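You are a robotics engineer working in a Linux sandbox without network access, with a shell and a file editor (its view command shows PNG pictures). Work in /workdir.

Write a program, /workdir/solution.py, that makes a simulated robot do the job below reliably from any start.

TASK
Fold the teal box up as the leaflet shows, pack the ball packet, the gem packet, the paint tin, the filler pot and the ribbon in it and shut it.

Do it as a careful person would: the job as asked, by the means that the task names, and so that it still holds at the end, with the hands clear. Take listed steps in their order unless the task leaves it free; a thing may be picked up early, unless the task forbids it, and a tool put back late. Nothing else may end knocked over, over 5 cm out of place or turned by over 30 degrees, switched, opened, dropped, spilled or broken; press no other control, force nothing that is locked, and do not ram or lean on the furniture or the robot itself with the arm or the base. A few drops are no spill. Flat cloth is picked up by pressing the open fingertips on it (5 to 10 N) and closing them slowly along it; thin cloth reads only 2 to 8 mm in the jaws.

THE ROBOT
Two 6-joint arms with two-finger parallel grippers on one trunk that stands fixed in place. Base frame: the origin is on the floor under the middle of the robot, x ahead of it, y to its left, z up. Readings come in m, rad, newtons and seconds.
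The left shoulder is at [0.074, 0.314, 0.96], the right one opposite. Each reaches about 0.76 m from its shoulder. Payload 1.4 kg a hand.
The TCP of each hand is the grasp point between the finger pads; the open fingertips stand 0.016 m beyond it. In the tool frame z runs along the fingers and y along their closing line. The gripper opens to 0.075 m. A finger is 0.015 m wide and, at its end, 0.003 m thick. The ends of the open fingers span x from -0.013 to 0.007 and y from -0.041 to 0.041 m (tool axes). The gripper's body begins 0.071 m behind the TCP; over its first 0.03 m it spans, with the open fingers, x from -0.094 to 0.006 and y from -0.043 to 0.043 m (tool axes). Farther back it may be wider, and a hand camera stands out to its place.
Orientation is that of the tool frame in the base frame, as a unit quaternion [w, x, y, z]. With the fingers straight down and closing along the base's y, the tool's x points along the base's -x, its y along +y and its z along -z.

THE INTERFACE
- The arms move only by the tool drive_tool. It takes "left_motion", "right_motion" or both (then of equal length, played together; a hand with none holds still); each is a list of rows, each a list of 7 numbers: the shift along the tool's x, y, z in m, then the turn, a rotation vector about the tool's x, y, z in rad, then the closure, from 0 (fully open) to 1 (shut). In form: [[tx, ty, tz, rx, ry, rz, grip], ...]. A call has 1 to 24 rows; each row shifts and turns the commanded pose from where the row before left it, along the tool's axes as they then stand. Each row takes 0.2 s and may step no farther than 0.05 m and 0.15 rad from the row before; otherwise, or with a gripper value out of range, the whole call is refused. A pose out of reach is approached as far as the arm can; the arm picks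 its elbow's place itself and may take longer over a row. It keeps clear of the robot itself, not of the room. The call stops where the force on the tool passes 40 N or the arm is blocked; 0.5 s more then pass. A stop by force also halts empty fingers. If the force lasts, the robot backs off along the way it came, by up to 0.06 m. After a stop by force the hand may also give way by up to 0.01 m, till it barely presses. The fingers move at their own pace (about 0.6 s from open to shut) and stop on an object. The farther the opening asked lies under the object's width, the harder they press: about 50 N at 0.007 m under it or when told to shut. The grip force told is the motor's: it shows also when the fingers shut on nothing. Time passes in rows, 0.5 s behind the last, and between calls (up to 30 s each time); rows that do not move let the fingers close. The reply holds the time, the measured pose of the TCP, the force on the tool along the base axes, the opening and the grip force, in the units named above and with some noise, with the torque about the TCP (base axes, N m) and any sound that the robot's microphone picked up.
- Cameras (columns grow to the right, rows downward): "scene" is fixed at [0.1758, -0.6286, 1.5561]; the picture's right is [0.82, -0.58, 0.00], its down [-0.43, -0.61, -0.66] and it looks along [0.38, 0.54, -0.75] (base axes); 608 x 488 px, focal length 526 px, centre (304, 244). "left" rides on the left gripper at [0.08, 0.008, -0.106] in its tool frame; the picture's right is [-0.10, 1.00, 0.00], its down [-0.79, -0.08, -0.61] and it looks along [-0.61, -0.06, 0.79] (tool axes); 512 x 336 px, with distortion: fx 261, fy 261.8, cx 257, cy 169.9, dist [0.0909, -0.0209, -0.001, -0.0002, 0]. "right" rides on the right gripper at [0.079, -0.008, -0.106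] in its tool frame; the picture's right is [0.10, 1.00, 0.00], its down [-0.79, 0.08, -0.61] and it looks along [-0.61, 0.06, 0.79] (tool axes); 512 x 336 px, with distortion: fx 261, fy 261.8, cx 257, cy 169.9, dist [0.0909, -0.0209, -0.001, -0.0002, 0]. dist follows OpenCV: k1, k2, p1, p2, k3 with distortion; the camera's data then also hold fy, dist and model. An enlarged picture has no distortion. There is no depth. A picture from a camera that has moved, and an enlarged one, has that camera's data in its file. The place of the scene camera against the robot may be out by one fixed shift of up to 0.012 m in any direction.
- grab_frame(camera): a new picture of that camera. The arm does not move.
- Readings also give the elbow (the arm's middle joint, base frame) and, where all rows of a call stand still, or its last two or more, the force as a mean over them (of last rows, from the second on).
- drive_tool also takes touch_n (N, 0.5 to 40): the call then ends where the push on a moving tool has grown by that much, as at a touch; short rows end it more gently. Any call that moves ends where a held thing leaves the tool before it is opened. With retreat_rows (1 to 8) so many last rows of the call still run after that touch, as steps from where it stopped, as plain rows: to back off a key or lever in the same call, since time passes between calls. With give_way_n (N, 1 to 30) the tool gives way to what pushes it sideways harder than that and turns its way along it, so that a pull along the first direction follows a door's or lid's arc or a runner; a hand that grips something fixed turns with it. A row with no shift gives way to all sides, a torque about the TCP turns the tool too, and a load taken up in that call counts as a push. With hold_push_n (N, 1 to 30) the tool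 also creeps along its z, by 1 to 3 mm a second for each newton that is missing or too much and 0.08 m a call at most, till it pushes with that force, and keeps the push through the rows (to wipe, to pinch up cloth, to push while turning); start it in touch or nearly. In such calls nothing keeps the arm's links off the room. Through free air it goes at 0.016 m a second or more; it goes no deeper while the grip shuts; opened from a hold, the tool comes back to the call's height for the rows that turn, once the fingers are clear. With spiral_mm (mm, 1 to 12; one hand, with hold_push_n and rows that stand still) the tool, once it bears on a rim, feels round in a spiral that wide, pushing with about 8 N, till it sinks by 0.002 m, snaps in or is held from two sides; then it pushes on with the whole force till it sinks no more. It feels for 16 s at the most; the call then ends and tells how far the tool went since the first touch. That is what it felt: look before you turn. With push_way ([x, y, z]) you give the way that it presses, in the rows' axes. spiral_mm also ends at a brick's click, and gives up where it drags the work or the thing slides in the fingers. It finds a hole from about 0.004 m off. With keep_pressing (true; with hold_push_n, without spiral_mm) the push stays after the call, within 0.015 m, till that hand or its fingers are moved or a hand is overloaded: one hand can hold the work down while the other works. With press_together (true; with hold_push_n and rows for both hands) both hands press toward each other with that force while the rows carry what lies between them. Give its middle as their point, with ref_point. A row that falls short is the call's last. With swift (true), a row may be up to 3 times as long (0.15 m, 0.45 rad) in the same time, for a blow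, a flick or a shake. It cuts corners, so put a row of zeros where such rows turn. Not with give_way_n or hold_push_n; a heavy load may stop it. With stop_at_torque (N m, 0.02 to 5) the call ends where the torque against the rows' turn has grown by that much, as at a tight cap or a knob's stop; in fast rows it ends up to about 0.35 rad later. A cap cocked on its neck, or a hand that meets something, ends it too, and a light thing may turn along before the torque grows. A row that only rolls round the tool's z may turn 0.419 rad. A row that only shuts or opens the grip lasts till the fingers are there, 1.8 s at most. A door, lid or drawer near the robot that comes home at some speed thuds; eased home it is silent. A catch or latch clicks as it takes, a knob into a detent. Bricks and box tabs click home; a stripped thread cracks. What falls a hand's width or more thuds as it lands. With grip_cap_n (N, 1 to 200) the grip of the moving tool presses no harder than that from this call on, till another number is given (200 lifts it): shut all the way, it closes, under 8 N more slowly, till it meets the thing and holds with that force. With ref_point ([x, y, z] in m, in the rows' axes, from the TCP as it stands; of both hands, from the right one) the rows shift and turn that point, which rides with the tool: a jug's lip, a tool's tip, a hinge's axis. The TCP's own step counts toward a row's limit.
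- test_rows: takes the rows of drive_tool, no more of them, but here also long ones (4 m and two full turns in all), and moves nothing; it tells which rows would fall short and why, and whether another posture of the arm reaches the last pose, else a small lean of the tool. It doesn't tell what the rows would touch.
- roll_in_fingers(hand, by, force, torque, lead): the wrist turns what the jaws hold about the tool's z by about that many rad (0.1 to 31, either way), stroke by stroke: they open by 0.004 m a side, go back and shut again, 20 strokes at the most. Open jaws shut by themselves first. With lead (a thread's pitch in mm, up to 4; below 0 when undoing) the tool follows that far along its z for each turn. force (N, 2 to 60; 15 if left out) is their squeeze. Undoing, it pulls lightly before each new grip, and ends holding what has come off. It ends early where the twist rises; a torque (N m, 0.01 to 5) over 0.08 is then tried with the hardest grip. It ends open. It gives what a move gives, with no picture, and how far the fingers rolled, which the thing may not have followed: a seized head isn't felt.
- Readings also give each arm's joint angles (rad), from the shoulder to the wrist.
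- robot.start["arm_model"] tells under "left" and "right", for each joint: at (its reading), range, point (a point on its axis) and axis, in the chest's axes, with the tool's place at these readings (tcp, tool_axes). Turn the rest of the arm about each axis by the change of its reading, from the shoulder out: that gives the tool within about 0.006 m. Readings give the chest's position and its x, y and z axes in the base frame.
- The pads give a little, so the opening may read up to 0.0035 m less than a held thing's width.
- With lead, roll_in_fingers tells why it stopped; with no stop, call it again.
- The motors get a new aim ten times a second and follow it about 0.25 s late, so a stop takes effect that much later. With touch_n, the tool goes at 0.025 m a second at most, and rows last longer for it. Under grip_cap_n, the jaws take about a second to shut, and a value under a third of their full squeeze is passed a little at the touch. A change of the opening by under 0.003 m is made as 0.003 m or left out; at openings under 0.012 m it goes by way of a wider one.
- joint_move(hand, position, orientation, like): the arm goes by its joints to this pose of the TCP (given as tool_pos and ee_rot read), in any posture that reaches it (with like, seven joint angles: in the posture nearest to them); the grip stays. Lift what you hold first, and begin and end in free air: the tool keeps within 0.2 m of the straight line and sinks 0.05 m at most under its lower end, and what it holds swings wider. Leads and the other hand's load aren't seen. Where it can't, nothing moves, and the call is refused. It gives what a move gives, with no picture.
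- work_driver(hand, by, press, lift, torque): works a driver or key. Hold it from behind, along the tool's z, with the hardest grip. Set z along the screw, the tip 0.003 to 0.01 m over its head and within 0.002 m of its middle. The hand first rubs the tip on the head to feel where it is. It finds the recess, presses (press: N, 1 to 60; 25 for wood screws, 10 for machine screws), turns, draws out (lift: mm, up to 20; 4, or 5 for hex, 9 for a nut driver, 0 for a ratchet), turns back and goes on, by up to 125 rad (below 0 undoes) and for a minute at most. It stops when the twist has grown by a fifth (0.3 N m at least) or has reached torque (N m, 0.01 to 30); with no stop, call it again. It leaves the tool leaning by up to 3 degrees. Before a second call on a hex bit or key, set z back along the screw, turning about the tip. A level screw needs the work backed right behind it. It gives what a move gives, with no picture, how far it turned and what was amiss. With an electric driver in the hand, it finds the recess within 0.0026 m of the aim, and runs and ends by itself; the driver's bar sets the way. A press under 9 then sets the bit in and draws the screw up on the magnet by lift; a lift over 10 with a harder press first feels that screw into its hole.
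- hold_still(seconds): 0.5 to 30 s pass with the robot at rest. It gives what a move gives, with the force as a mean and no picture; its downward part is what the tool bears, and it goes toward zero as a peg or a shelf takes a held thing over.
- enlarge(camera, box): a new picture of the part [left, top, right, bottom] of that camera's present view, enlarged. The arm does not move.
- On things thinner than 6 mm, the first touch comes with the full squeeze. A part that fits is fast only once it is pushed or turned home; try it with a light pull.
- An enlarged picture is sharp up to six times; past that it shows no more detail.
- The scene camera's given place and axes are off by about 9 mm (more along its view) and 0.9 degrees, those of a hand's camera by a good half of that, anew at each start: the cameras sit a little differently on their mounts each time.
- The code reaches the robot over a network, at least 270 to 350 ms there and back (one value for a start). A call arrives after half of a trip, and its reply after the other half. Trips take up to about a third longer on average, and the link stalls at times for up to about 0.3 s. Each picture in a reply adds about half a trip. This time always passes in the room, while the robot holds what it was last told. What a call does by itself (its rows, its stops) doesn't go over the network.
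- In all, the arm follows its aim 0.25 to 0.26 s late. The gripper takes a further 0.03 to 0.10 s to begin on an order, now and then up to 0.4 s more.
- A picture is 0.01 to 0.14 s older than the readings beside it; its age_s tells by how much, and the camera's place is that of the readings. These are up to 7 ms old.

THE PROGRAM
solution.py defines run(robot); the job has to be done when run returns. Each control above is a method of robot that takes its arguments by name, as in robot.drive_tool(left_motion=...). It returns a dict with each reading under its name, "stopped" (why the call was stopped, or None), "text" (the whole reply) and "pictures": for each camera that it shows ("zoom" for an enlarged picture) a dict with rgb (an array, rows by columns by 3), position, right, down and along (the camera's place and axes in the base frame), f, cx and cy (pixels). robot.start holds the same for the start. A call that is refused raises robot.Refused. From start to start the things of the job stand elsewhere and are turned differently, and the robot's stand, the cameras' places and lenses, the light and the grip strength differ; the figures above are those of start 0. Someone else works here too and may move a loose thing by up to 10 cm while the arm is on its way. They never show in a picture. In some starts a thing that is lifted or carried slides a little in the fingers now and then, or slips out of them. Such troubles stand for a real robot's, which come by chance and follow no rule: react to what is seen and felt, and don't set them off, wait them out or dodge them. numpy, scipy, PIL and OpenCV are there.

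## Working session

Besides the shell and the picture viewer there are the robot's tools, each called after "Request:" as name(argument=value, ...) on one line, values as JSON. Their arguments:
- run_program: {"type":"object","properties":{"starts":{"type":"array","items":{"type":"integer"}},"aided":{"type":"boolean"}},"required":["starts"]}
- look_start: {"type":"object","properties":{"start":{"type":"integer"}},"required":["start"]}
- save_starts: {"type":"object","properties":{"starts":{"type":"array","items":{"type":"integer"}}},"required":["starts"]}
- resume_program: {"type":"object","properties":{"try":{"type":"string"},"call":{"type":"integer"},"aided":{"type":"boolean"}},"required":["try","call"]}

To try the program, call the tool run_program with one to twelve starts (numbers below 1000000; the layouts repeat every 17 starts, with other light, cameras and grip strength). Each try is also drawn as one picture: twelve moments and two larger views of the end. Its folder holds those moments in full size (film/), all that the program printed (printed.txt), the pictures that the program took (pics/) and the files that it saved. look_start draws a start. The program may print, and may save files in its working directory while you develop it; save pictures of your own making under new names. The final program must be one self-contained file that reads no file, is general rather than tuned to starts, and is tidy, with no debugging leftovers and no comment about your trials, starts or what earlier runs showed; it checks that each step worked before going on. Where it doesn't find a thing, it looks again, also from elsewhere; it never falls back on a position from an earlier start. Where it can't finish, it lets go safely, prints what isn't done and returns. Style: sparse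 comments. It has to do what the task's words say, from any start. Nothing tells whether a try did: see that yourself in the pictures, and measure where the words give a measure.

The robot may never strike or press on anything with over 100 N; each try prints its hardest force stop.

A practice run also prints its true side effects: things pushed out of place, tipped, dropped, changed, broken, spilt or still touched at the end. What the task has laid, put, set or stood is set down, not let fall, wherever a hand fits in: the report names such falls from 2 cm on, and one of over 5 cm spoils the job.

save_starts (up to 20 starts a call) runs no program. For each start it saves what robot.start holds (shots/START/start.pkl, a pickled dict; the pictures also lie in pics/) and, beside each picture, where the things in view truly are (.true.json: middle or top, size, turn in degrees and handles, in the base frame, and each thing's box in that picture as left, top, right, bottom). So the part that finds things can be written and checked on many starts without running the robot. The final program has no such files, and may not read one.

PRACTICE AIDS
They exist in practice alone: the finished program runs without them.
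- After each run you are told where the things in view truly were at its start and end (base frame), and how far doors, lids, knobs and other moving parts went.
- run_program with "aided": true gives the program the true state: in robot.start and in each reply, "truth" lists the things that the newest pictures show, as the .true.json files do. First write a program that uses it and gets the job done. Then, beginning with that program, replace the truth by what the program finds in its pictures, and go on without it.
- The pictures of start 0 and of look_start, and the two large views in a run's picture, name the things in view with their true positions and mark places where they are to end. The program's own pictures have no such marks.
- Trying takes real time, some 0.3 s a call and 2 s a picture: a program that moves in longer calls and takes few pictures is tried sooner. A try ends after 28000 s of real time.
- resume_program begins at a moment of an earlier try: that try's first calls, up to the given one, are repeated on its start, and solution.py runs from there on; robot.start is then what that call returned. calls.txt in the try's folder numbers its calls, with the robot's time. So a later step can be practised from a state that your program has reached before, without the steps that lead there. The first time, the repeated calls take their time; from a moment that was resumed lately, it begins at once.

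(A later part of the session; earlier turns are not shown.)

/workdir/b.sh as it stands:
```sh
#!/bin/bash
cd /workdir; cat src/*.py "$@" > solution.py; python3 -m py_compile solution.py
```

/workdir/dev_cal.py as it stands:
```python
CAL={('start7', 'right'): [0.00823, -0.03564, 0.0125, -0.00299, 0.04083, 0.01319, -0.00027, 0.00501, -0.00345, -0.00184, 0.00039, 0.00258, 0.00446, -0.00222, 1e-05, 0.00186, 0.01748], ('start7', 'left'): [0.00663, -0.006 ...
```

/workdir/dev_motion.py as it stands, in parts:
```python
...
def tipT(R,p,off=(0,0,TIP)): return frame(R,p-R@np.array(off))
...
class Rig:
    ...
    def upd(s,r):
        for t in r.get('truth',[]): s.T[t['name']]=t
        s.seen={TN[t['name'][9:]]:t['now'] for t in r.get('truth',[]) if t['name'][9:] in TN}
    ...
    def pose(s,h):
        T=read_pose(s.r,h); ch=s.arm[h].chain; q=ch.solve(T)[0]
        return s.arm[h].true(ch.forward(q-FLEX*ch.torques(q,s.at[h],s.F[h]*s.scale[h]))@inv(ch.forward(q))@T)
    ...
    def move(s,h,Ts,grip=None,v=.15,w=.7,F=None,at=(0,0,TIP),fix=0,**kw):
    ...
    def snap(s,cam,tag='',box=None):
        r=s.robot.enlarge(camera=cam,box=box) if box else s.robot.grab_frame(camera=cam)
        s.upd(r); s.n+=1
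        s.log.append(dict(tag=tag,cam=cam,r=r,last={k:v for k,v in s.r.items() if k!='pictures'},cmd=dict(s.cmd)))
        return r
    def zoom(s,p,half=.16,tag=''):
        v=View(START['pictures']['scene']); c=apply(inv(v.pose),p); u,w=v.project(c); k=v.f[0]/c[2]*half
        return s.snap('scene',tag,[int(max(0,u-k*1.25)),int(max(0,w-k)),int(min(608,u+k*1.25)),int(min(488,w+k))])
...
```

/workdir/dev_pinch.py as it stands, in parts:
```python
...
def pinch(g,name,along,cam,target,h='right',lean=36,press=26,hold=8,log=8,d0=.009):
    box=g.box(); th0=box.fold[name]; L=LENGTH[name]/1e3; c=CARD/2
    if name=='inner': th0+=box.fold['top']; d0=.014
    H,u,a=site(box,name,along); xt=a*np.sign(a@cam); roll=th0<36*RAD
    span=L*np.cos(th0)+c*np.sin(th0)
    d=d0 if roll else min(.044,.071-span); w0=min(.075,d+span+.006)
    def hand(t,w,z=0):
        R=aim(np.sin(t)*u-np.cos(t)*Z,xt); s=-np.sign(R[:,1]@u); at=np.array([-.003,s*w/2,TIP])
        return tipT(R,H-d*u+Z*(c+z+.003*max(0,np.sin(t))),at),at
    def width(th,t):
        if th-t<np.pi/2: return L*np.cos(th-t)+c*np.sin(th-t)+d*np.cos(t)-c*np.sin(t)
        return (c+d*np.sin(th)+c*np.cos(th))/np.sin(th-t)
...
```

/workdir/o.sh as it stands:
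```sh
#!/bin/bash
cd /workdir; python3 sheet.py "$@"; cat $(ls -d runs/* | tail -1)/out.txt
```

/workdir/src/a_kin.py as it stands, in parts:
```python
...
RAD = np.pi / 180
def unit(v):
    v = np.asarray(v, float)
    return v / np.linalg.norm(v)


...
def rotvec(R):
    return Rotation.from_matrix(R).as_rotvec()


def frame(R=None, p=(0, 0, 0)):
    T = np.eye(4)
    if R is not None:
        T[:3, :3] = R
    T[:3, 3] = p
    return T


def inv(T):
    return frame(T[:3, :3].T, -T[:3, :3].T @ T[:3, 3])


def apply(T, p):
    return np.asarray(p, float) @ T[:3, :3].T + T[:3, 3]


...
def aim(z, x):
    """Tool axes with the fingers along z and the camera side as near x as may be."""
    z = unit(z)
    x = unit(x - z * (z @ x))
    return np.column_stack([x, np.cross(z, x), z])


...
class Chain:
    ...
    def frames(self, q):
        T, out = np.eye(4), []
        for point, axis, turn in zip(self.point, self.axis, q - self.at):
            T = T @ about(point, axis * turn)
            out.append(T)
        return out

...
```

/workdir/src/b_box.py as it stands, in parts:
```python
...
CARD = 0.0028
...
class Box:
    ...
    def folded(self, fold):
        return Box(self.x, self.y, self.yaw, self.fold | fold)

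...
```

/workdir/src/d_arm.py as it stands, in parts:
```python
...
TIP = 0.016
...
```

View /workdir/start0/pics/000_scene.png

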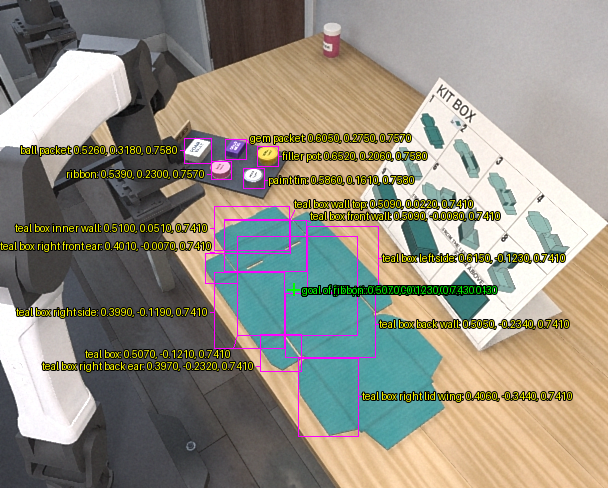

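View /workdir/pics/leaf.png

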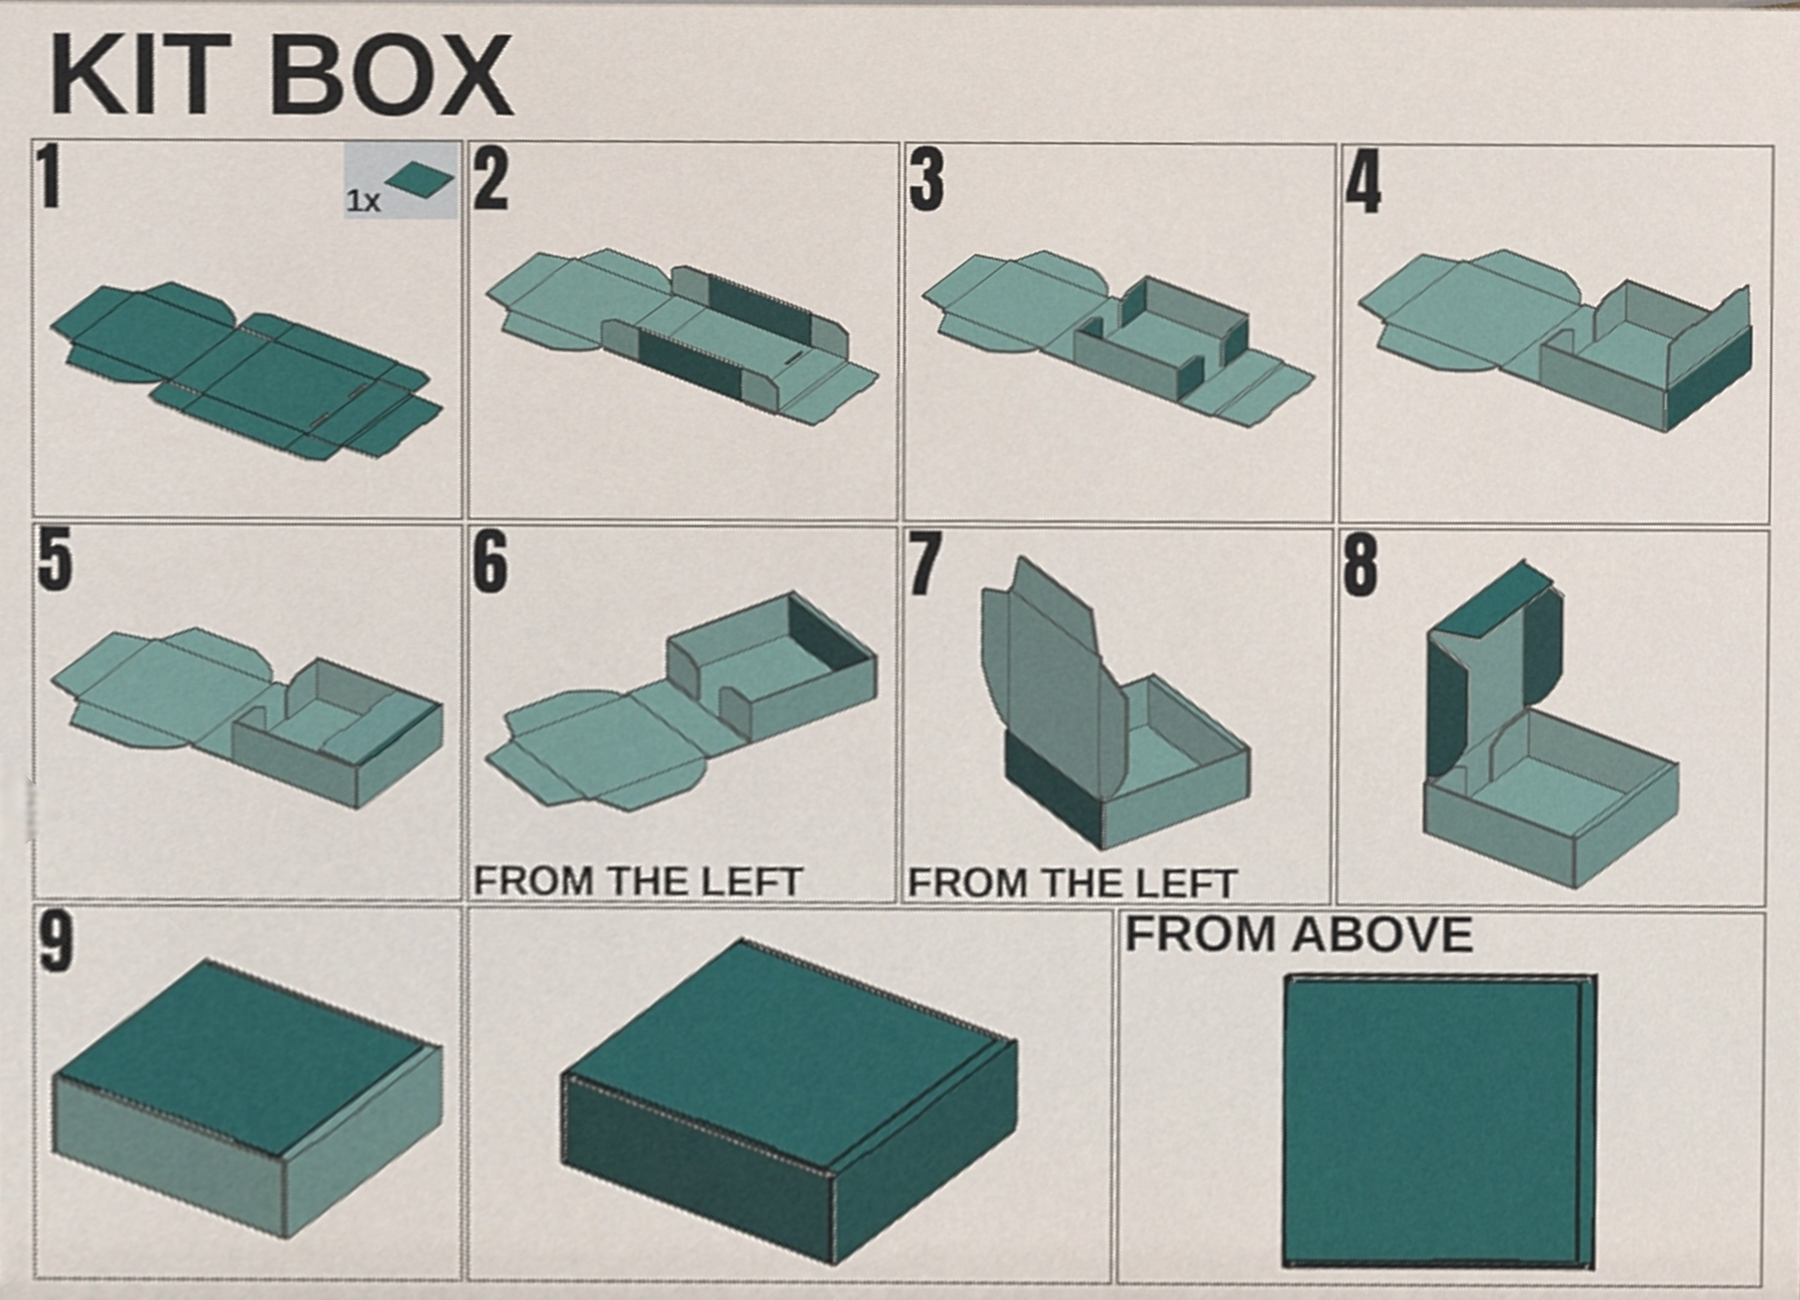

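```bash
cd /workdir; ls runs | tail -5; ls runs/034_start7; cat runs/034_start7/out.txt; tail -3 runs/034_start7/calls.txt | cut -c1-200; cat sheet.py
```

```text
030_start7
031_start7
032_start7
033_start7
034_start7
calls.pkl
calls.txt
film
film.png
log.pkl
out.txt
pics
printed.txt
solution.py
pinch far from 0 d 9.0
  touch A -6.9 2.1 B 51.8 -0.1 w 58.8 5.3 Fu 3.8 Fz 22.9 [0.4, -0.177] 0.0
  shut A -7.2 2.1 B 51.3 0.5 w 58.5 21.1 Fu 4.2 Fz 23.6 [0.4, -0.177] 0.6
  t12 A -5.1 3.4 B 49.5 14.7 w 55.7 6.9 Fu 2.2 Fz 18.8 [0.399, -0.177] 14.7
  t24 A -5.8 3.8 B 43.5 25.2 w 53.8 0.0 Fu 3.4 Fz 15.2 [0.399, -0.177] 0.0
  t36 A -6.4 3.8 B 37.2 35.3 w 53.8 0.1 Fu 1.9 Fz 15.0 [0.399, -0.177] 0.0
  held A -6.7 3.7 B 37.0 35.2 w 53.8 0.1 Fu 2.2 Fz 12.3 [0.399, -0.177] 0.0
  up #18 A -8.6 86.3 B 66.4 86.9 w 75.0 0.0 Fu -3.4 Fz -0.5 [0.399, -0.177] 0.0
pinch far from 0 d 9.0
  touch A -10.9 2.0 B 51.4 -0.4 w 62.4 6.9 Fu 4.1 Fz 24.0 [0.399, -0.177] 0.5
  shut A -9.3 2.6 B 52.9 0.5 w 62.2 20.8 Fu 1.7 Fz 24.3 [0.399, -0.177] 0.5
  t12 A -9.3 2.9 B 49.2 14.8 w 59.6 6.5 Fu 3.8 Fz 19.6 [0.398, -0.177] 16.1
  t24 A -9.3 3.6 B 43.4 26.3 w 57.4 0.0 Fu 2.3 Fz 15.1 [0.398, -0.177] 4.6
  t36 A -10.1 3.8 B 36.5 37.4 w 57.4 0.1 Fu 2.2 Fz 14.3 [0.398, -0.177] 4.6
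  held A -10.3 3.7 B 36.3 37.3 w 57.4 0.0 Fu 1.8 Fz 12.9 [0.398, -0.177] 4.6
  up #35 A -10.2 87.1 B 64.8 87.5 w 75.0 0.2 Fu -2.8 Fz -0.1 [0.398, -0.177] 4.6
pinch far from 5 d 9.0
  touch A -10.6 1.7 B 51.3 -0.5 w 61.9 5.4 Fu 4.0 Fz 26.0 [0.398, -0.177] 4.9
  shut A -10.1 2.0 B 51.4 0.0 w 61.6 20.7 Fu 2.4 Fz 25.0 [0.398, -0.177] 5.8
  t12 A -8.3 3.2 B 49.8 15.5 w 59.4 8.4 Fu 1.8 Fz 20.7 [0.397, -0.177] 17.3
  t24 A -9.2 3.8 B 44.5 27.1 w 58.5 3.4 Fu 5.0 Fz 14.7 [0.397, -0.177] 30.8
  t36 A -9.5 4.1 B 36.3 37.3 w 56.6 0.0 Fu 2.9 Fz 11.5 [0.398, -0.177] 10.0
  held A -9.6 3.9 B 36.1 37.3 w 56.6 0.1 Fu 1.3 Fz 12.6 [0.398, -0.177] 10.0
  up #52 A -10.3 87.2 B 64.7 87.4 w 75.0 0.0 Fu -2.7 Fz 0.4 [0.398, -0.177] 10.0
pinch far from 10 d 9.0
  touch A -7.4 2.3 B 52.1 -0.2 w 59.6 11.3 Fu 3.4 Fz 24.3 [0.399, -0.177] 10.1
  shut A -8.4 1.9 B 51.1 -0.6 w 59.6 20.2 Fu 3.9 Fz 23.6 [0.399, -0.177] 10.3
  t12 A -6.6 3.1 B 49.5 13.8 w 57.1 6.5 Fu 4.2 Fz 18.5 [0.398, -0.177] 25.4
  t24 A -6.7 3.4 B 44.1 25.0 w 55.2 0.0 Fu 2.3 Fz 15.6 [0.398, -0.177] 13.0
  t36 A -7.0 3.6 B 38.1 35.3 w 55.2 0.0 Fu 2.1 Fz 13.5 [0.398, -0.177] 13.0
  held A -7.3 3.7 B 38.0 35.3 w 55.2 0.2 Fu 1.0 Fz 13.1 [0.398, -0.177] 13.0
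  up #69 A -8.2 87.7 B 66.6 87.6 w 74.8 0.1 Fu -2.2 Fz -0.5 [0.398, -0.177] 13.0
pinch far from 13 d 9.0
  touch A -9.1 1.8 B 50.5 0.1 w 59.6 10.6 Fu 4.3 Fz 24.4 [0.398, -0.177] 13.7
  shut A -9.3 1.9 B 50.3 0.3 w 59.6 20.7 Fu 4.7 Fz 23.7 [0.398, -0.177] 13.9
  t12 A -8.7 2.5 B 47.2 14.1 w 57.1 7.4 Fu 5.1 Fz 18.4 [0.398, -0.177] 29.4
  t24 A -8.5 3.4 B 42.7 25.9 w 56.0 0.5 Fu 3.9 Fz 14.7 [0.398, -0.177] 43.2
  t36 A -9.1 3.6 B 36.0 36.2 w 55.7 0.0 Fu 2.9 Fz 14.7 [0.398, -0.177] 51.3
  held A -9.2 3.6 B 36.0 36.2 w 55.7 0.0 Fu 2.0 Fz 13.2 [0.398, -0.177] 51.2
  up #86 A -10.8 88.4 B 64.2 88.3 w 75.0 0.1 Fu -8.2 Fz -1.7 [0.398, -0.177] 26.8
pinch far from 27 d 9.0
  touch A -8.8 1.9 B 44.7 0.0 w 53.5 10.9 Fu 3.1 Fz 25.1 [0.397, -0.177] 27.7
  shut A -7.9 1.9 B 43.3 0.3 w 51.2 9.2 Fu 3.5 Fz 24.7 [0.397, -0.177] 29.7
  t12 A -8.1 2.7 B 40.5 12.5 w 49.6 1.2 Fu 4.3 Fz 18.9 [0.397, -0.177] 45.2
  t24 A -8.2 3.5 B 36.9 23.4 w 49.3 0.1 Fu 1.5 Fz 18.0 [0.397, -0.177] 57.0
  t36 A -8.8 3.5 B 31.2 32.3 w 49.3 0.2 Fu 1.8 Fz 13.8 [0.397, -0.177] 67.2
  held A -8.8 3.5 B 31.1 32.1 w 49.0 0.0 Fu 0.7 Fz 14.2 [0.397, -0.177] 67.2
  up #103 A -8.1 83.8 B 66.7 83.9 w 74.8 0.1 Fu -2.9 Fz -0.5 [0.397, -0.177] 37.6
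pinch near from 0 d 9.0
  touch A -8.9 2.2 B 52.3 -0.8 w 61.3 6.4 Fu 2.9 Fz 25.4 [0.396, -0.177] 0.0
  shut A -8.6 2.2 B 52.1 -0.8 w 60.8 20.7 Fu 3.5 Fz 25.2 [0.396, -0.177] 0.0
  t12 A -8.0 2.0 B 51.0 13.8 w 60.2 17.1 Fu 3.6 Fz 25.9 [0.396, -0.177] 16.6
  t24 A -8.1 2.6 B 46.5 25.4 w 59.1 11.0 Fu 6.6 Fz 27.4 [0.397, -0.177] 29.8
  t36 A -8.6 2.9 B 36.9 35.5 w 56.0 0.0 Fu 2.1 Fz 20.7 [0.397, -0.177] 15.7
  held A -8.7 2.9 B 36.7 35.5 w 56.0 0.1 Fu 2.7 Fz 19.2 [0.397, -0.177] 15.7
  up #118 A -8.8 82.0 B 66.2 82.9 w 75.0 0.0 Fu -2.0 Fz 0.2 [0.397, -0.177] 15.7
pinch near from 16 d 9.0
  touch A -9.7 1.9 B 49.9 -0.3 w 59.6 11.3 Fu 6.3 Fz 27.9 [0.397, -0.177] 16.1
  shut A -9.5 1.9 B 49.9 -0.2 w 59.4 20.3 Fu 5.0 Fz 27.9 [0.397, -0.177] 16.2
  t12 A -9.1 2.3 B 47.7 13.8 w 58.0 12.8 Fu 6.4 Fz 25.9 [0.397, -0.177] 32.7
  t24 A -9.4 2.7 B 42.4 25.0 w 56.3 3.9 Fu 9.6 Fz 27.2 [0.397, -0.177] 46.9
  t36 A -9.7 2.8 B 34.3 34.0 w 54.0 0.0 Fu 6.5 Fz 20.2 [0.397, -0.177] 20.5
  held A -10.1 2.8 B 34.2 34.2 w 54.3 0.1 Fu 4.3 Fz 19.7 [0.397, -0.177] 20.5
  up #134 A -11.0 83.3 B 64.0 84.1 w 75.0 0.1 Fu -1.3 Fz -0.1 [0.397, -0.177] 20.5
pinch near from 20 d 9.0
  touch A -11.0 2.2 B 48.1 -0.7 w 59.1 5.3 Fu 4.6 Fz 25.7 [0.397, -0.177] 20.7
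  shut A -9.5 2.3 B 47.8 -0.4 w 57.4 12.0 Fu 3.3 Fz 24.5 [0.397, -0.177] 21.0
  t12 A -9.2 2.6 B 45.4 13.5 w 55.7 4.2 Fu 4.7 Fz 25.3 [0.397, -0.177] 38.0
  t24 A -9.0 2.8 B 40.9 24.2 w 54.3 0.0 Fu 5.7 Fz 24.9 [0.397, -0.177] 51.4
  t36 A -9.6 2.7 B 35.0 34.2 w 54.6 0.1 Fu 5.8 Fz 18.1 [0.397, -0.177] 60.2
  held A -9.8 2.8 B 34.5 34.1 w 54.3 0.1 Fu 5.2 Fz 18.4 [0.397, -0.177] 60.1
  up #151 A -9.8 84.1 B 65.2 84.7 w 75.0 0.1 Fu -2.1 Fz 0.1 [0.397, -0.177] 32.3
pinch near from 32 d 9.0
  touch A -10.5 2.1 B 36.2 -0.6 w 46.8 2.6 Fu 4.0 Fz 24.1 [0.397, -0.177] 41.9
  shut A -10.3 2.2 B 32.8 -0.2 w 43.1 1.0 Fu 4.4 Fz 26.6 [0.397, -0.177] 46.7
  t12 A -10.0 2.2 B 31.9 10.0 w 42.6 0.1 Fu 6.8 Fz 26.9 [0.397, -0.177] 60.9
  t24 A -10.0 2.8 B 28.8 19.0 w 42.0 0.0 Fu 7.3 Fz 25.2 [0.397, -0.177] 72.2
  t36 A -10.7 2.5 B 23.9 26.9 w 42.3 0.1 Fu 4.2 Fz 18.1 [0.397, -0.177] 82.7
  held A -11.1 2.7 B 23.6 26.9 w 42.3 0.1 Fu 4.5 Fz 18.2 [0.398, -0.177] 82.7
  up #168 A -10.8 85.7 B 64.2 85.9 w 75.0 0.0 Fu -2.7 Fz -1.4 [0.398, -0.177] 47.3
pinch near from 47 d 33.8
  t10 th71 w59.9 A -34.1 2.1 B 24.2 11.4 w 59.1 0.0 Fu 3.2 Fz 20.9 [0.397, -0.177] 69.3
  t18 th95 w44.9 A -32.6 2.3 B 7.7 15.1 w 42.3 0.2 Fu 2.1 Fz 22.5 [0.397, -0.176] 94.6
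  t26 th119 w30.3 A -31.9 2.8 B -6.2 15.3 w 28.6 1.5 Fu 3.3 Fz 21.1 [0.397, -0.176] 116.8
  t33 th138 w23.8 A -30.5 2.9 B -11.4 15.6 w 23.0 0.9 Fu 3.7 Fz 20.2 [0.397, -0.176] 130.0
  held A -30.6 3.0 B -11.7 15.5 w 22.7 0.1 Fu 2.9 Fz 20.0 [0.397, -0.176] 130.3
  up #185 A -35.5 83.3 B 39.0 83.9 w 74.5 0.0 Fu -2.4 Fz -0.3 [0.397, -0.177] 76.9
206 423.2 s drive_tool
207 423.5 s grab_frame
208 425.0 s hold_still
import sys,glob,cv2,numpy as np,os
run=sorted(glob.glob('/workdir/runs/*'+(sys.argv[1] if len(sys.argv)>1 and sys.argv[1]!='-' else '')+'*'))[-1]
fs=sorted(f for f in glob.glob(run+'/pics/*.png') if not os.path.basename(f).startswith('000'))
if len(sys.argv)>2 and sys.argv[2]!='-': fs=[f for f in fs if any(k in os.path.basename(f) for k in sys.argv[2].split(','))]
if len(sys.argv)>3: fs=eval('fs['+sys.argv[3]+']')
W=int(sys.argv[4]) if len(sys.argv)>4 else 400; H=int(W*.8); C=1600//W
T=[]
for f in fs:
    im=cv2.imread(f); k=min(W/im.shape[1],H/im.shape[0]); im=cv2.resize(im,None,fx=k,fy=k,interpolation=cv2.INTER_AREA if k<1 else cv2.INTER_CUBIC)
    b=np.zeros((H,W,3),'u1'); b[:im.shape[0],:im.shape[1]]=im[:H,:W]; b=(255*(b/255.)**.8).astype('u1'); cv2.putText(b,os.path.basename(f)[:-4],(3,14),0,.5,(0,255,255),1); T.append(b)
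C=min(C,len(T))
while len(T)%C: T.append(T[0]*0)
cv2.imwrite('/workdir/pics/t.png',np.vstack([np.hstack(T[i:i+C]) for i in range(0,len(T),C)])); print(run,len(fs))
```

```bash
cd /workdir; sed -i 's/roll=th0<36\*RAD/roll=th0<31*RAD/' dev_pinch.py
cat > dev_ear.py <<'E'
def hold(g,h,p,z,cam,press=12):
    B=g.box().pose; R=aim(B[:3,:3]@unit(z),B[:3,:3]@unit(cam)); p=apply(B,np.r_[p,CARD/2])
    corners=np.array([[.007,0,TIP],[-.013,0,TIP]]); at=corners[np.argmin((corners@R.T)[:,2])]
    g.move(h,[tipT(R,p+Z*.09,at)],grip=1,v=.25,w=1.2,grip_cap_n=200)
    g.move(h,[tipT(R,p+Z*.008,at)],fix=1); g.move(h,tipT(R,p-Z*.004,at),v=.03)
    g.move(h,tipT(R,p,at),F=-press*Z,at=at); g.say('hold',h,B)
def unhold(g,h,up=.09):
    T=g.want[h]; g.move(h,T,at=g.at[h]); g.move(h,frame(None,Z*up)@T)
def ear(g,side,end,goal=150,h='right',rho=.036,z=.012,wait=8):
    box=g.box(); B=box.pose; name=f'{side} {end} ear'
    u=B[:3,0]*(1 if side=='far' else -1); e=B[:3,1]*(1 if end=='front' else -1)
    H=apply(B,[0,0,0])+.0815*u+.0835*e; R=aim(-Z,-e); s=-np.sign(R[:,1]@u)
    def hand(x,y,w,zz=z): return tipT(R,H+x*u+y*e+zz*Z,[.007,s*w/2,TIP])
    def say(tag):
        w=g.r[h+'_gripper_width']; p=apply(g.pose(h),[.007,s*w/2,TIP])-H; b=g.T['teal box']
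        print(' ',tag,'A %.1f %.1f %.1f w %.1f'%(p@u*1e3,p@e*1e3,p[2]*1e3,w*1e3),g.r[h+'_gripper_force'],b['centre'],b['yaw'],b['tilt'],g.seen.get(side),g.seen.get(name))
    w=.05
    g.move(h,hand(.04,rho,w,.09),grip=1-w/.075,v=.25,w=1.2,grip_cap_n=200); g.move(h,hand(.04,rho,w),fix=1); say('start')
    for bs in ([0,15,30,45],[60,75,90],[105,120]):
        g.move(h,[hand(-rho*np.sin(b*RAD),rho*np.cos(b*RAD),w) for b in bs],v=.05); say('b%d'%bs[-1])
    g.zoom(H,.12,'ear')
    for b in np.linspace(120,goal,3):
        x=rho*np.sin(b*RAD); w=x+.003
        g.move(h,[hand(-x,rho*np.cos(b*RAD),w)]*2,grip=1-w/.075,v=.05,fix=1); say('b%d'%b)
    g.r=g.robot.hold_still(seconds=wait); g.upd(g.r); say('held'); g.zoom(H,.12,'ear')
    g.move(h,[hand(-rho,0,.05),hand(-.045,.02,.06)],grip=[1/3,.2],v=.05); g.move(h,hand(-.045,.02,.06,.09)); g.snap('scene'); say('up #%d'%g.n)
E
cat > exp.py <<'E'
@quiet
def run(robot):
    g=Rig(robot); g.snap('scene')
    for i in range(3):
        if pinch(g,'far',0,-Y,140)>75: break
    hold(g,'left',[-.03,.17],[0,-.45,-.9],[-1,.5,0])
    ear(g,'far','back')
    ear(g,'near','back')
E
./b.sh dev_cal.py dev_start.py dev_motion.py dev_pinch.py dev_ear.py exp.py
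```

```text
(no output)
```

Request:
resume_program(try="034_start7", call=208, aided=true)

```text
start 7: the program ran to its end; ended at 573 s after 77 calls; force stops 0; side effects: kit box inner is still touched; picture: runs/035_start7/film.png
truly, at the start (base frame, m): teal box middle [0.4, -0.177, 0.741], turned 173.0 degrees; ball packet middle [0.422, 0.274, 0.758], turned 70.0 degrees; teal box inside top [0.4, -0.179, 0.743], turned 173.0 degrees; gem packet middle [0.511, 0.283, 0.757], turned 70.0 degrees; paint tin middle [0.561, 0.179, 0.758], turned 70.0 degrees; filler pot middle [0.589, 0.254, 0.758], turned 70.0 degrees; ribbon middle [0.483, 0.208, 0.757], turned 70.0 degrees; teal box right front ear middle [0.306, -0.053, 0.741], turned to -0.0 degrees (shut 90.0, open 0.0); teal box right side middle [0.292, -0.165, 0.741], turned to -0.0 degrees (shut 90.0, open 0.0); teal box front wall middle [0.413, -0.065, 0.741], turned to -0.0 degrees (shut 90.0, open 0.0); teal box wall top middle [0.417, -0.035, 0.741], turned to -0.0 degrees (shut 90.0, open 0.0); teal box inner wall middle [0.42, -0.006, 0.741], turned to -0.0 degrees (shut 90.0, open 0.0); supplies board middle [0.486, 0.25, 0.758], turned 70.0 degrees; teal box right back ear middle [0.279, -0.276, 0.741], turned to 0.0 degrees (shut 90.0, open 0.0); teal box back wall middle [0.386, -0.29, 0.741], turned to -0.0 degrees (shut 90.0, open 0.0); teal box left front ear middle [0.52, -0.078, 0.741], turned to -0.0 degrees (shut 90.0, open 0.0)
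truly, at the end (base frame, m): teal box middle [0.356, -0.173, 0.742], turned 163.0 degrees; ball packet middle [0.422, 0.274, 0.758], turned 70.0 degrees; teal box inside top [0.356, -0.175, 0.743], turned 163.0 degrees; gem packet middle [0.511, 0.283, 0.757], turned 70.0 degrees; paint tin middle [0.561, 0.179, 0.758], turned 70.0 degrees; filler pot middle [0.589, 0.254, 0.758], turned 70.0 degrees; ribbon middle [0.483, 0.208, 0.757], turned 70.0 degrees; teal box inner wall middle [0.407, -0.009, 0.741], turned to 0.2 degrees (shut 90.0, open 0.0); teal box wall top middle [0.398, -0.037, 0.741], turned to -0.1 degrees (shut 90.0, open 0.0); teal box front wall middle [0.39, -0.065, 0.742], turned to 0.0 degrees (shut 90.0, open 0.0); teal box right back ear middle [0.24, -0.255, 0.768], turned to 1.3 degrees (shut 90.0, open 0.0); teal box right front ear middle [0.306, -0.04, 0.767], turned to 0.1 degrees (shut 90.0, open 0.0); teal box back wall middle [0.323, -0.282, 0.742], turned to -0.2 degrees (shut 90.0, open 0.0); teal box left front ear middle [0.473, -0.092, 0.767], turned to -0.0 degrees (shut 90.0, open 0.0); teal box right side middle [0.273, -0.148, 0.768], turned to 76.9 degrees (shut 90.0, open 0.0); teal box right lid wing middle [0.197, -0.36, 0.742], turned to 0.0 degrees (shut 90.0, open 0.0)
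truly, parts that move: teal box right front ear turns from 90 (shut) to 0 (open) degrees: -0 at the start, -0 to 0.1 on the way, 0.1 at the end; teal box right side turns from 90 (shut) to 0 (open) degrees: -0 at the start, -0 to 130.3 on the way, 76.9 at the end; teal box front wall turns from 90 (shut) to 0 (open) degrees: -0 at the start, -0 to 0.9 on the way, 0 at the end; teal box wall top turns from 90 (shut) to 0 (open) degrees: -0 at the start, -0.1 to -0 on the way, -0.1 at the end; teal box inner wall turns from 90 (shut) to 0 (open) degrees: -0 at the start, -0 to 0.2 on the way, 0.2 at the end; teal box right back ear turns from 90 (shut) to 0 (open) degrees: 0 at the start, 0 to 1.8 on the way, 1.3 at the end; teal box back wall turns from 90 (shut) to 0 (open) degrees: -0 at the start, -3.8 to 0.1 on the way, -0.2 at the end; teal box left front ear turns from 90 (shut) to 0 (open) degrees: -0 at the start, -0 to -0 on the way, -0 at the end
```

```bash
cd /workdir; ./o.sh - zoom
```

```text
/workdir/runs/035_start7 4
pinch far from 38 d 27.9
  t12 th58 w65.1 A -25.3 3.1 B 38.9 16.3 w 65.5 0.1 Fu 2.1 Fz 21.1 [0.398, -0.176] 52.0
  t23 th80 w55.5 A -22.6 3.4 B 28.8 24.9 w 55.7 0.1 Fu 2.0 Fz 20.0 [0.397, -0.176] 70.0
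  t31 th104 w40.3 A -19.7 3.7 B 12.7 23.7 w 38.1 0.0 Fu 2.6 Fz 15.4 [0.397, -0.176] 94.8
  t36 th128 w22.6 A -17.8 4.1 B -0.7 16.8 w 21.3 0.1 Fu 3.1 Fz 11.5 [0.397, -0.176] 115.2
  t36 th140 w18.8 A -17.3 3.7 B -2.9 14.4 w 17.9 0.0 Fu 2.8 Fz 12.4 [0.397, -0.176] 118.8
  held A -17.4 3.7 B -3.0 14.4 w 17.9 0.1 Fu 1.6 Fz 12.1 [0.397, -0.176] 118.8
  up #19 A -27.1 86.0 B 47.7 86.1 w 74.8 0.0 Fu -2.2 Fz -0.2 [0.396, -0.176] 69.8
pinch far from 70 d 44.0
  t8 th94 w48.7 A -42.5 3.1 B 4.7 9.2 w 47.6 0.0 Fu 2.0 Fz 22.5 [0.396, -0.176] 91.3
  t16 th118 w40.5 A -43.7 2.6 B -4.5 13.1 w 40.6 4.5 Fu 1.7 Fz 21.2 [0.396, -0.176] 110.1
  t24 th140 w31.8 A -40.2 3.4 B -12.3 15.8 w 30.5 3.2 Fu 0.5 Fz 19.3 [0.395, -0.176] 128.5
  held A -40.1 3.5 B -12.2 15.9 w 30.5 2.6 Fu 1.8 Fz 19.5 [0.395, -0.176] 128.5
  up #35 A -45.3 86.6 B 29.2 86.7 w 74.5 0.1 Fu -2.1 Fz 0.5 [0.395, -0.176] 76.0
hold #40 tip [-23.4 167.3   3. ] F [3.0, -4.4, 10.9] box [0.395, -0.176, 0.742] 174.0 0 {'far': 76, 'near': 76}
  start A 40.8 34.2 12.5 w 49.6 0.0 [0.395, -0.176, 0.742] 174.0 0 76.0 -0.0
  b45 A -10.1 31.7 10.1 w 49.3 0.1 [0.393, -0.176, 0.742] 174.0 1 101.3 17.6
  b90 A -12.0 15.1 12.2 w 49.3 0.1 [0.392, -0.176, 0.743] 173.0 1 108.8 15.0
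  b120 A -9.6 -1.8 12.4 w 49.3 0.1 [0.391, -0.176, 0.742] 173.0 0 108.2 5.0
  b120 A -19.7 -13.2 12.1 w 34.2 0.1 [0.383, -0.175, 0.742] 171.0 0 106.5 4.9
  b135 A -23.9 -25.3 13.2 w 28.0 0.1 [0.379, -0.174, 0.742] 170.0 0 104.4 4.9
  b150 A -22.2 -34.0 12.7 w 20.7 0.0 [0.378, -0.174, 0.742] 169.0 0 102.9 4.9
  held A -22.5 -34.5 12.5 w 20.7 0.0 [0.378, -0.174, 0.742] 169.0 0 103.0 4.9
  up #57 A -60.7 7.0 84.2 w 59.6 0.0 [0.356, -0.173, 0.742] 163.0 0 76.1 4.9
  ! right hand out of reach, approached as far as the arm can: row 7 (row 7: the arm would meet the robot's body; short by 0.039 m and 0.035 rad)
  ! right hand out of reach, approached as far as the arm can: row 1 (row 1: the arm would meet the robot's body; short by 0.023 m and 0.017 rad)
  start A 18.7 25.4 80.6 w 49.6 0.3 [0.356, -0.173, 0.742] 163.0 0 76.5 0.0
  ! right hand out of reach, approached as far as the arm can: row 1 (row 1: the arm would meet the robot's body; short by 0.007 m and 0.017 rad)
  b45 A 18.8 25.3 79.9 w 49.6 0.0 [0.356, -0.173, 0.742] 163.0 0 76.5 0.0
  ! right hand out of reach, approached as far as the arm can: row 4 (row 4: the arm would meet the robot's body; short by 0.004 m and 0.0 rad)
  b90 A -4.4 20.8 53.8 w 49.6 0.1 [0.356, -0.173, 0.742] 163.0 0 76.5 0.0
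  ! right hand out of reach, approached as far as the arm can: row 1 (row 1: the arm would meet the robot's body; short by 0.007 m and 0.0 rad)
  b120 A -4.8 21.2 52.7 w 49.6 0.2 [0.356, -0.173, 0.742] 163.0 0 76.5 0.0
  ! right hand out of reach, approached as far as the arm can: row 1 (row 1: the arm would meet the robot's body; short by 0.01 m and 0.0 rad)
  b120 A 3.7 21.6 51.8 w 34.7 0.1 [0.356, -0.173, 0.742] 163.0 0 76.5 0.0
margin right 0.01
margin right 0.01
margin right 0.01
  b135 A -22.2 -24.2 11.2 w 28.6 0.3 [0.356, -0.173, 0.742] 163.0 0 85.3 0.0
margin right -0.02
margin right -0.02
  ! right hand out of reach, approached as far as the arm can: row 1 (row 1: joint 6 at its end (1 is at the shoulder); short by 0.006 m and 0.0 rad)
  b150 A -17.8 -24.4 10.9 w 20.7 0.4 [0.356, -0.173, 0.742] 163.0 0 89.2 0.0
  held A -18.0 -24.6 10.9 w 20.7 0.6 [0.356, -0.173, 0.742] 163.0 0 89.2 0.0
  up #71 A -49.1 18.1 90.5 w 59.9 0.1 [0.356, -0.173, 0.742] 163.0 0 76.9 1.3
```

View /workdir/pics/t.png

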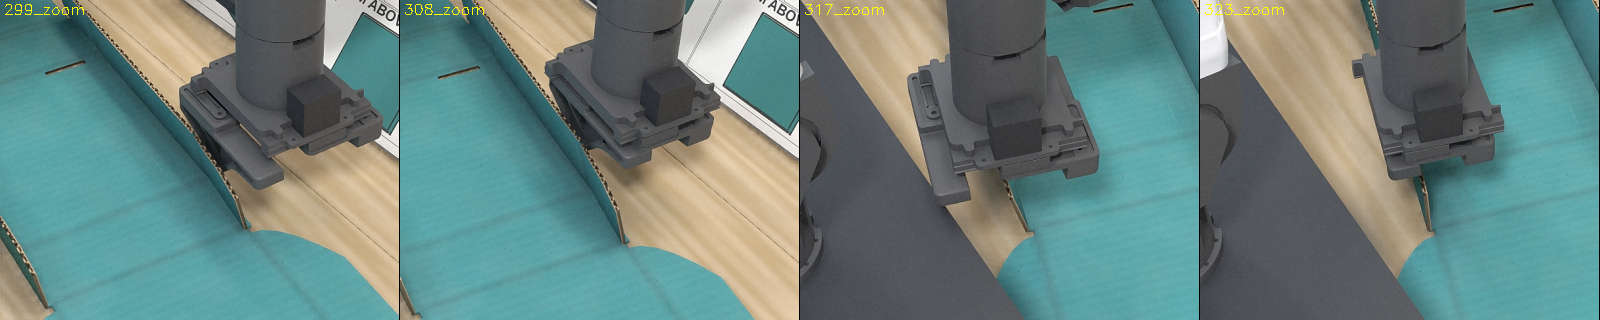

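```bash
cd /workdir
python3 - <<'E'
s=open('dev_ear.py').read()
s=s[:s.index('def ear(')]+'''def ear(g,side,end,goal=150,h='right',rho=.046,z=.032,wait=8,tilt=20):
    box=g.box(); B=box.pose; name=f'{side} {end} ear'
    s=1 if side=='far' else -1; e=1 if end=='front' else -1
    t=tilt*RAD if s>0 else 0
    R=aim([-s*np.cos(t),-e*np.sin(t),0],Y*e*s); G=tipT(R,np.array([s*(.0815+z),e*(.0835+rho),0]),[-.003,0,TIP])
    def hand(b,a=87*RAD): return box.folded({side:a,name:b*RAD}).frames()[name]@G
    def say(tag):
        b=g.T['teal box']; E=inv(g.want[h])@g.pose(h)
        print(' ',tag,'err',E[:3,3]*1e3,rotvec(E[:3,:3])/RAD,'w %.1f'%(g.r[h+'_gripper_width']*1e3),g.r[h+'_gripper_force'],b['centre'],b['yaw'],b['tilt'],g.seen.get(side),g.seen.get(name))
    b0=box.fold[name]/RAD; T=hand(b0,box.fold[side]); w=.03
    g.move(h,T@frame(None,[0,0,-.06]),grip=1-w/.075,v=.25,w=1.2,grip_cap_n=200); g.move(h,T,fix=1); say('start')
    g.move(h,T,grip=1); say('shut')
    for bs in np.array_split(np.linspace(b0,goal,19),3):
        g.move(h,[hand(b) for b in bs],v=.05); say('b%d'%bs[-1])
    g.r=g.robot.hold_still(seconds=wait); g.upd(g.r); say('held'); g.zoom(T[:3,3],.12,'ear')
    g.move(h,[hand(b) for b in np.linspace(goal,90,8)],v=.05); say('back')
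    T=hand(90); g.move(h,T,grip=.65); g.move(h,T@frame(None,[0,0,-.07])); g.snap('scene'); say('up #%d'%g.n)
'''
open('dev_ear.py','w').write(s)
E
cat > exp.py <<'E'
@quiet
def run(robot):
    g=Rig(robot); g.snap('scene')
    hold(g,'left',[-.03,.17],[0,-.45,-.9],[-1,.5,0])
    ear(g,'far','back')
    ear(g,'near','back')
    ear(g,'far','front')
    unhold(g,'left'); hold(g,'left',[.05,.18],[0,-.5,-.86],[-1,.3,0])
    ear(g,'near','front')
E
./b.sh dev_cal.py dev_start.py dev_motion.py dev_pinch.py dev_ear.py exp.py; sed -n 240,250p runs/035_start7/calls.txt
```

```text
240 484.4 s drive_tool
241 487.3 s drive_tool
242 496.2 s hold_still
243 498.4 s drive_tool
244 500.2 s drive_tool
245 502.4 s drive_tool
246 502.7 s grab_frame
247 504.2 s hold_still
248 506.5 s drive_tool
249 507.9 s drive_tool
250 508.9 s drive_tool
```

Request:
resume_program(try="035_start7", call=247, aided=true)

```text
start 7: the program ran to its end; ended at 649 s after 64 calls; force stops 0; side effects: kit box inner is still touched; picture: runs/036_start7/film.png
truly, at the start (base frame, m): teal box middle [0.4, -0.177, 0.741], turned 173.0 degrees; ball packet middle [0.422, 0.274, 0.758], turned 70.0 degrees; teal box inside top [0.4, -0.179, 0.743], turned 173.0 degrees; gem packet middle [0.511, 0.283, 0.757], turned 70.0 degrees; paint tin middle [0.561, 0.179, 0.758], turned 70.0 degrees; filler pot middle [0.589, 0.254, 0.758], turned 70.0 degrees; ribbon middle [0.483, 0.208, 0.757], turned 70.0 degrees; teal box right front ear middle [0.306, -0.053, 0.741], turned to -0.0 degrees (shut 90.0, open 0.0); teal box right side middle [0.292, -0.165, 0.741], turned to -0.0 degrees (shut 90.0, open 0.0); teal box front wall middle [0.413, -0.065, 0.741], turned to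 -0.0 degrees (shut 90.0, open 0.0); teal box wall top middle [0.417, -0.035, 0.741], turned to -0.0 degrees (shut 90.0, open 0.0); teal box inner wall middle [0.42, -0.006, 0.741], turned to -0.0 degrees (shut 90.0, open 0.0); supplies board middle [0.486, 0.25, 0.758], turned 70.0 degrees; teal box right back ear middle [0.279, -0.276, 0.741], turned to 0.0 degrees (shut 90.0, open 0.0); teal box back wall middle [0.386, -0.29, 0.741], turned to -0.0 degrees (shut 90.0, open 0.0); teal box left front ear middle [0.52, -0.078, 0.741], turned to -0.0 degrees (shut 90.0, open 0.0)
truly, at the end (base frame, m): teal box middle [0.395, -0.176, 0.742], turned 174.0 degrees; ball packet middle [0.422, 0.274, 0.758], turned 70.0 degrees; teal box inside top [0.395, -0.178, 0.744], turned 174.0 degrees; gem packet middle [0.511, 0.283, 0.757], turned 70.0 degrees; paint tin middle [0.561, 0.179, 0.758], turned 70.0 degrees; filler pot middle [0.589, 0.254, 0.758], turned 70.0 degrees; ribbon middle [0.483, 0.208, 0.757], turned 70.0 degrees; teal box inner wall middle [0.412, -0.005, 0.741], turned to 0.7 degrees (shut 90.0, open 0.0); teal box wall top middle [0.409, -0.034, 0.742], turned to 0.5 degrees (shut 90.0, open 0.0); teal box left front ear middle [0.493, -0.073, 0.768], turned to -0.0 degrees (shut 90.0, open 0.0); teal box right front ear middle [0.345, -0.087, 0.775], turned to 88.7 degrees (shut 90.0, open 0.0); teal box front wall middle [0.406, -0.064, 0.742], turned to -1.4 degrees (shut 90.0, open 0.0); teal box right side middle [0.308, -0.168, 0.768], turned to 77.3 degrees (shut 90.0, open 0.0); teal box left side middle [0.482, -0.185, 0.768], turned to 76.2 degrees (shut 90.0, open 0.0); teal box right back ear middle [0.328, -0.254, 0.774], turned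 to 88.5 degrees (shut 90.0, open 0.0); teal box left back ear middle [0.446, -0.266, 0.774], turned to 88.8 degrees (shut 90.0, open 0.0)
truly, parts that move: teal box right front ear turns from 90 (shut) to 0 (open) degrees: -0 at the start, -0 to 149 on the way, 88.7 at the end; teal box right side turns from 90 (shut) to 0 (open) degrees: -0 at the start, -0 to 87.2 on the way, 77.3 at the end; teal box front wall turns from 90 (shut) to 0 (open) degrees: -0 at the start, -3.7 to 0.2 on the way, -1.4 at the end; teal box wall top turns from 90 (shut) to 0 (open) degrees: -0 at the start, -0.1 to 0.9 on the way, 0.5 at the end; teal box inner wall turns from 90 (shut) to 0 (open) degrees: -0 at the start, -0 to 1.9 on the way, 0.7 at the end; teal box right back ear turns from 90 (shut) to 0 (open) degrees: 0 at the start, -0.1 to 148.8 on the way, 88.5 at the end; teal box back wall turns from 90 (shut) to 0 (open) degrees: -0 at the start, -1 to 0.9 on the way, -1 at the end; teal box left front ear turns from 90 (shut) to 0 (open) degrees: -0 at the start, -0 to -0 on the way, -0 at the end
```

```bash
cd /workdir; ./o.sh - zoom
```

```text
/workdir/runs/036_start7 4
hold #6 tip [-22.3 166.3   3.1] F [1.9, -0.9, 10.9] box [0.395, -0.176, 0.742] 174.0 0 {'far': 76, 'near': 76}
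  start err [0.9 0.9 2.1] [-0.7  0.   0.2] w 30.2 0.0 [0.395, -0.176, 0.742] 174.0 0 None -0.0
  shut err [0.9 1.2 1.7] [-0.4  0.   0.1] w 2.2 52.9 [0.395, -0.176, 0.742] 174.0 0 None 0.7
  b50 err [2.8 2.4 0.2] [-0.9  0.6 -0. ] w 2.2 53.0 [0.395, -0.176, 0.742] 174.0 0 None 50.0
  b100 err [ 5.  -0.4 -0.6] [-0.6  0.5 -0.8] w 2.2 53.1 [0.395, -0.176, 0.742] 174.0 0 86.2 99.3
  b150 err [ 3.8 -1.4 -0.4] [-0.5  0.5 -0.9] w 2.2 53.0 [0.395, -0.176, 0.743] 174.0 1 86.2 149.3
  held err [ 3.8 -1.3 -0.5] [-0.5  0.5 -0.9] w 2.2 52.9 [0.395, -0.176, 0.743] 174.0 1 86.3 149.3
  back err [ 4.6  1.4 -0.8] [0.  0.9 0.2] w 2.2 52.6 [0.395, -0.176, 0.742] 174.0 0 85.8 90.6
  up #18 err [ 3.7 -0.8  3.4] [-0.4  0.5  0.2] w 26.0 0.0 [0.395, -0.176, 0.742] 174.0 0 76.2 88.8
  start err [0.5 0.2 0.7] [-0.3  0.1  0. ] w 30.2 0.0 [0.395, -0.176, 0.742] 174.0 0 76.6 0.0
  shut err [ 0.3 -1.7  1.4] [ 0.1  0.3 -0.1] w 2.2 52.4 [0.395, -0.176, 0.742] 174.0 0 76.9 -0.1
  b50 err [ 1.4 -0.1  1. ] [-0.2  0.1  0.9] w 2.0 52.9 [0.395, -0.176, 0.742] 174.0 0 87.0 48.5
  b100 err [0.6 0.3 0.4] [-0.2 -0.6  1. ] w 2.0 52.6 [0.395, -0.176, 0.742] 174.0 0 86.3 98.3
  b150 err [-1.3  0.1  0.3] [-0.  -0.8  0.9] w 2.2 52.5 [0.395, -0.176, 0.743] 174.0 1 86.5 148.7
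  held err [-1.2  0.3  0.4] [-0.  -0.8  0.9] w 2.0 53.3 [0.395, -0.176, 0.743] 174.0 1 86.6 148.8
  back err [-0.6  0.6  0.7] [-0.   0.  -0.3] w 2.0 52.7 [0.395, -0.176, 0.742] 174.0 0 87.0 90.1
  up #29 err [1.  1.6 7. ] [-0.2  0.1 -0.3] w 26.0 0.0 [0.395, -0.176, 0.742] 174.0 0 77.1 88.5
margin right -1.39
  ! right hand out of reach, approached as far as the arm can: row 9 (row 9: joint 4 at its end (1 is at the shoulder); short by 0.021 m and 0.105 rad)
margin right -0.85
  ! right hand out of reach, approached as far as the arm can: row 1 (row 1: joint 4 at its end (1 is at the shoulder); short by 0.018 m and 0.105 rad)
  start err [0. 0. 0.] [0. 0. 0.] w 30.0 0.1 [0.395, -0.176, 0.742] 174.0 0 76.2 -0.0
margin right -0.85
  ! right hand out of reach, approached as far as the arm can: row 1 (row 1: joint 4 at its end (1 is at the shoulder); short by 0.017 m and 0.105 rad)
  shut err [0. 0. 0.] [0. 0. 0.] w 0.0 40.6 [0.395, -0.176, 0.742] 174.0 0 76.2 -0.0
margin right -0.19
margin right -0.02
  ! right hand out of reach, approached as far as the arm can: row 1 (row 1: the arm would meet the other arm; short by 0.01 m and 0.052 rad)
  b50 err [0. 0. 0.] [0. 0. 0.] w 0.0 41.0 [0.395, -0.176, 0.742] 174.0 0 76.2 -0.0
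  ! right hand out of reach, approached as far as the arm can: row 1 (row 1: the arm would meet the other arm; short by 0.009 m and 0.087 rad)
  b100 err [0. 0. 0.] [0. 0. 0.] w 0.0 40.1 [0.395, -0.176, 0.742] 174.0 0 76.2 -0.0
  ! right hand out of reach, approached as far as the arm can: row 1 (row 1: the arm would meet the other arm; short by 0.005 m and 0.14 rad)
  b150 err [0. 0. 0.] [0. 0. 0.] w 0.0 40.4 [0.395, -0.176, 0.742] 174.0 0 76.2 -0.0
  held err [ 0.2 -0.1  0.3] [ 0.  -0.   0.1] w 0.0 40.6 [0.395, -0.176, 0.742] 174.0 0 76.2 -0.0
  back err [0.7 1.6 0.3] [ 0.  -0.3  0.4] w 0.0 40.7 [0.395, -0.176, 0.742] 174.0 0 76.2 -0.0
  up #41 err [ 2.2 -0.2  5.9] [0.2 0.2 0.3] w 26.0 0.0 [0.395, -0.176, 0.742] 174.0 0 76.2 -0.0
hold #48 tip [ 56.  177.9   0.5] F [-0.9, 0.2, 11.4] {'far': 76, 'near': 77, 'far back ear': 88, 'near back ear': 88}
  ! right hand out of reach, approached as far as the arm can: row 11 (row 11: the arm would meet the other arm; short by 0.007 m and 0.087 rad)
  start err [ 0.9  0.5 -0. ] [-0.   0.1 -0.5] w 30.0 0.0 [0.395, -0.176, 0.742] 174.0 0 77.1 0.1
  shut err [0.8 0.7 0. ] [-0.1  0.1 -0.4] w 2.0 52.5 [0.395, -0.176, 0.742] 174.0 0 77.3 0.2
  b50 err [2.  1.5 1.6] [ 0.2  0.3 -1.3] w 2.0 53.1 [0.395, -0.176, 0.742] 174.0 0 86.7 48.9
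  b100 err [2.9 1.4 1. ] [ 0.3  0.1 -1.2] w 2.0 53.3 [0.395, -0.176, 0.742] 174.0 0 86.8 99.0
  b150 err [2.6 0.7 0.8] [ 0.2  0.2 -1.2] w 2.0 53.8 [0.395, -0.176, 0.743] 174.0 1 87.2 148.9
  held err [2.6 0.5 0.8] [ 0.2  0.2 -1.2] w 2.0 52.4 [0.395, -0.176, 0.743] 174.0 1 87.2 149.0
  back err [3.2 0.  0.2] [-0.4  0.4  0.1] w 2.0 53.0 [0.395, -0.176, 0.742] 174.0 0 86.9 90.8
  up #60 err [ 4.7 -0.3  2.9] [ 0.3  1.  -0.4] w 26.0 0.0 [0.395, -0.176, 0.742] 174.0 0 77.3 88.7
```

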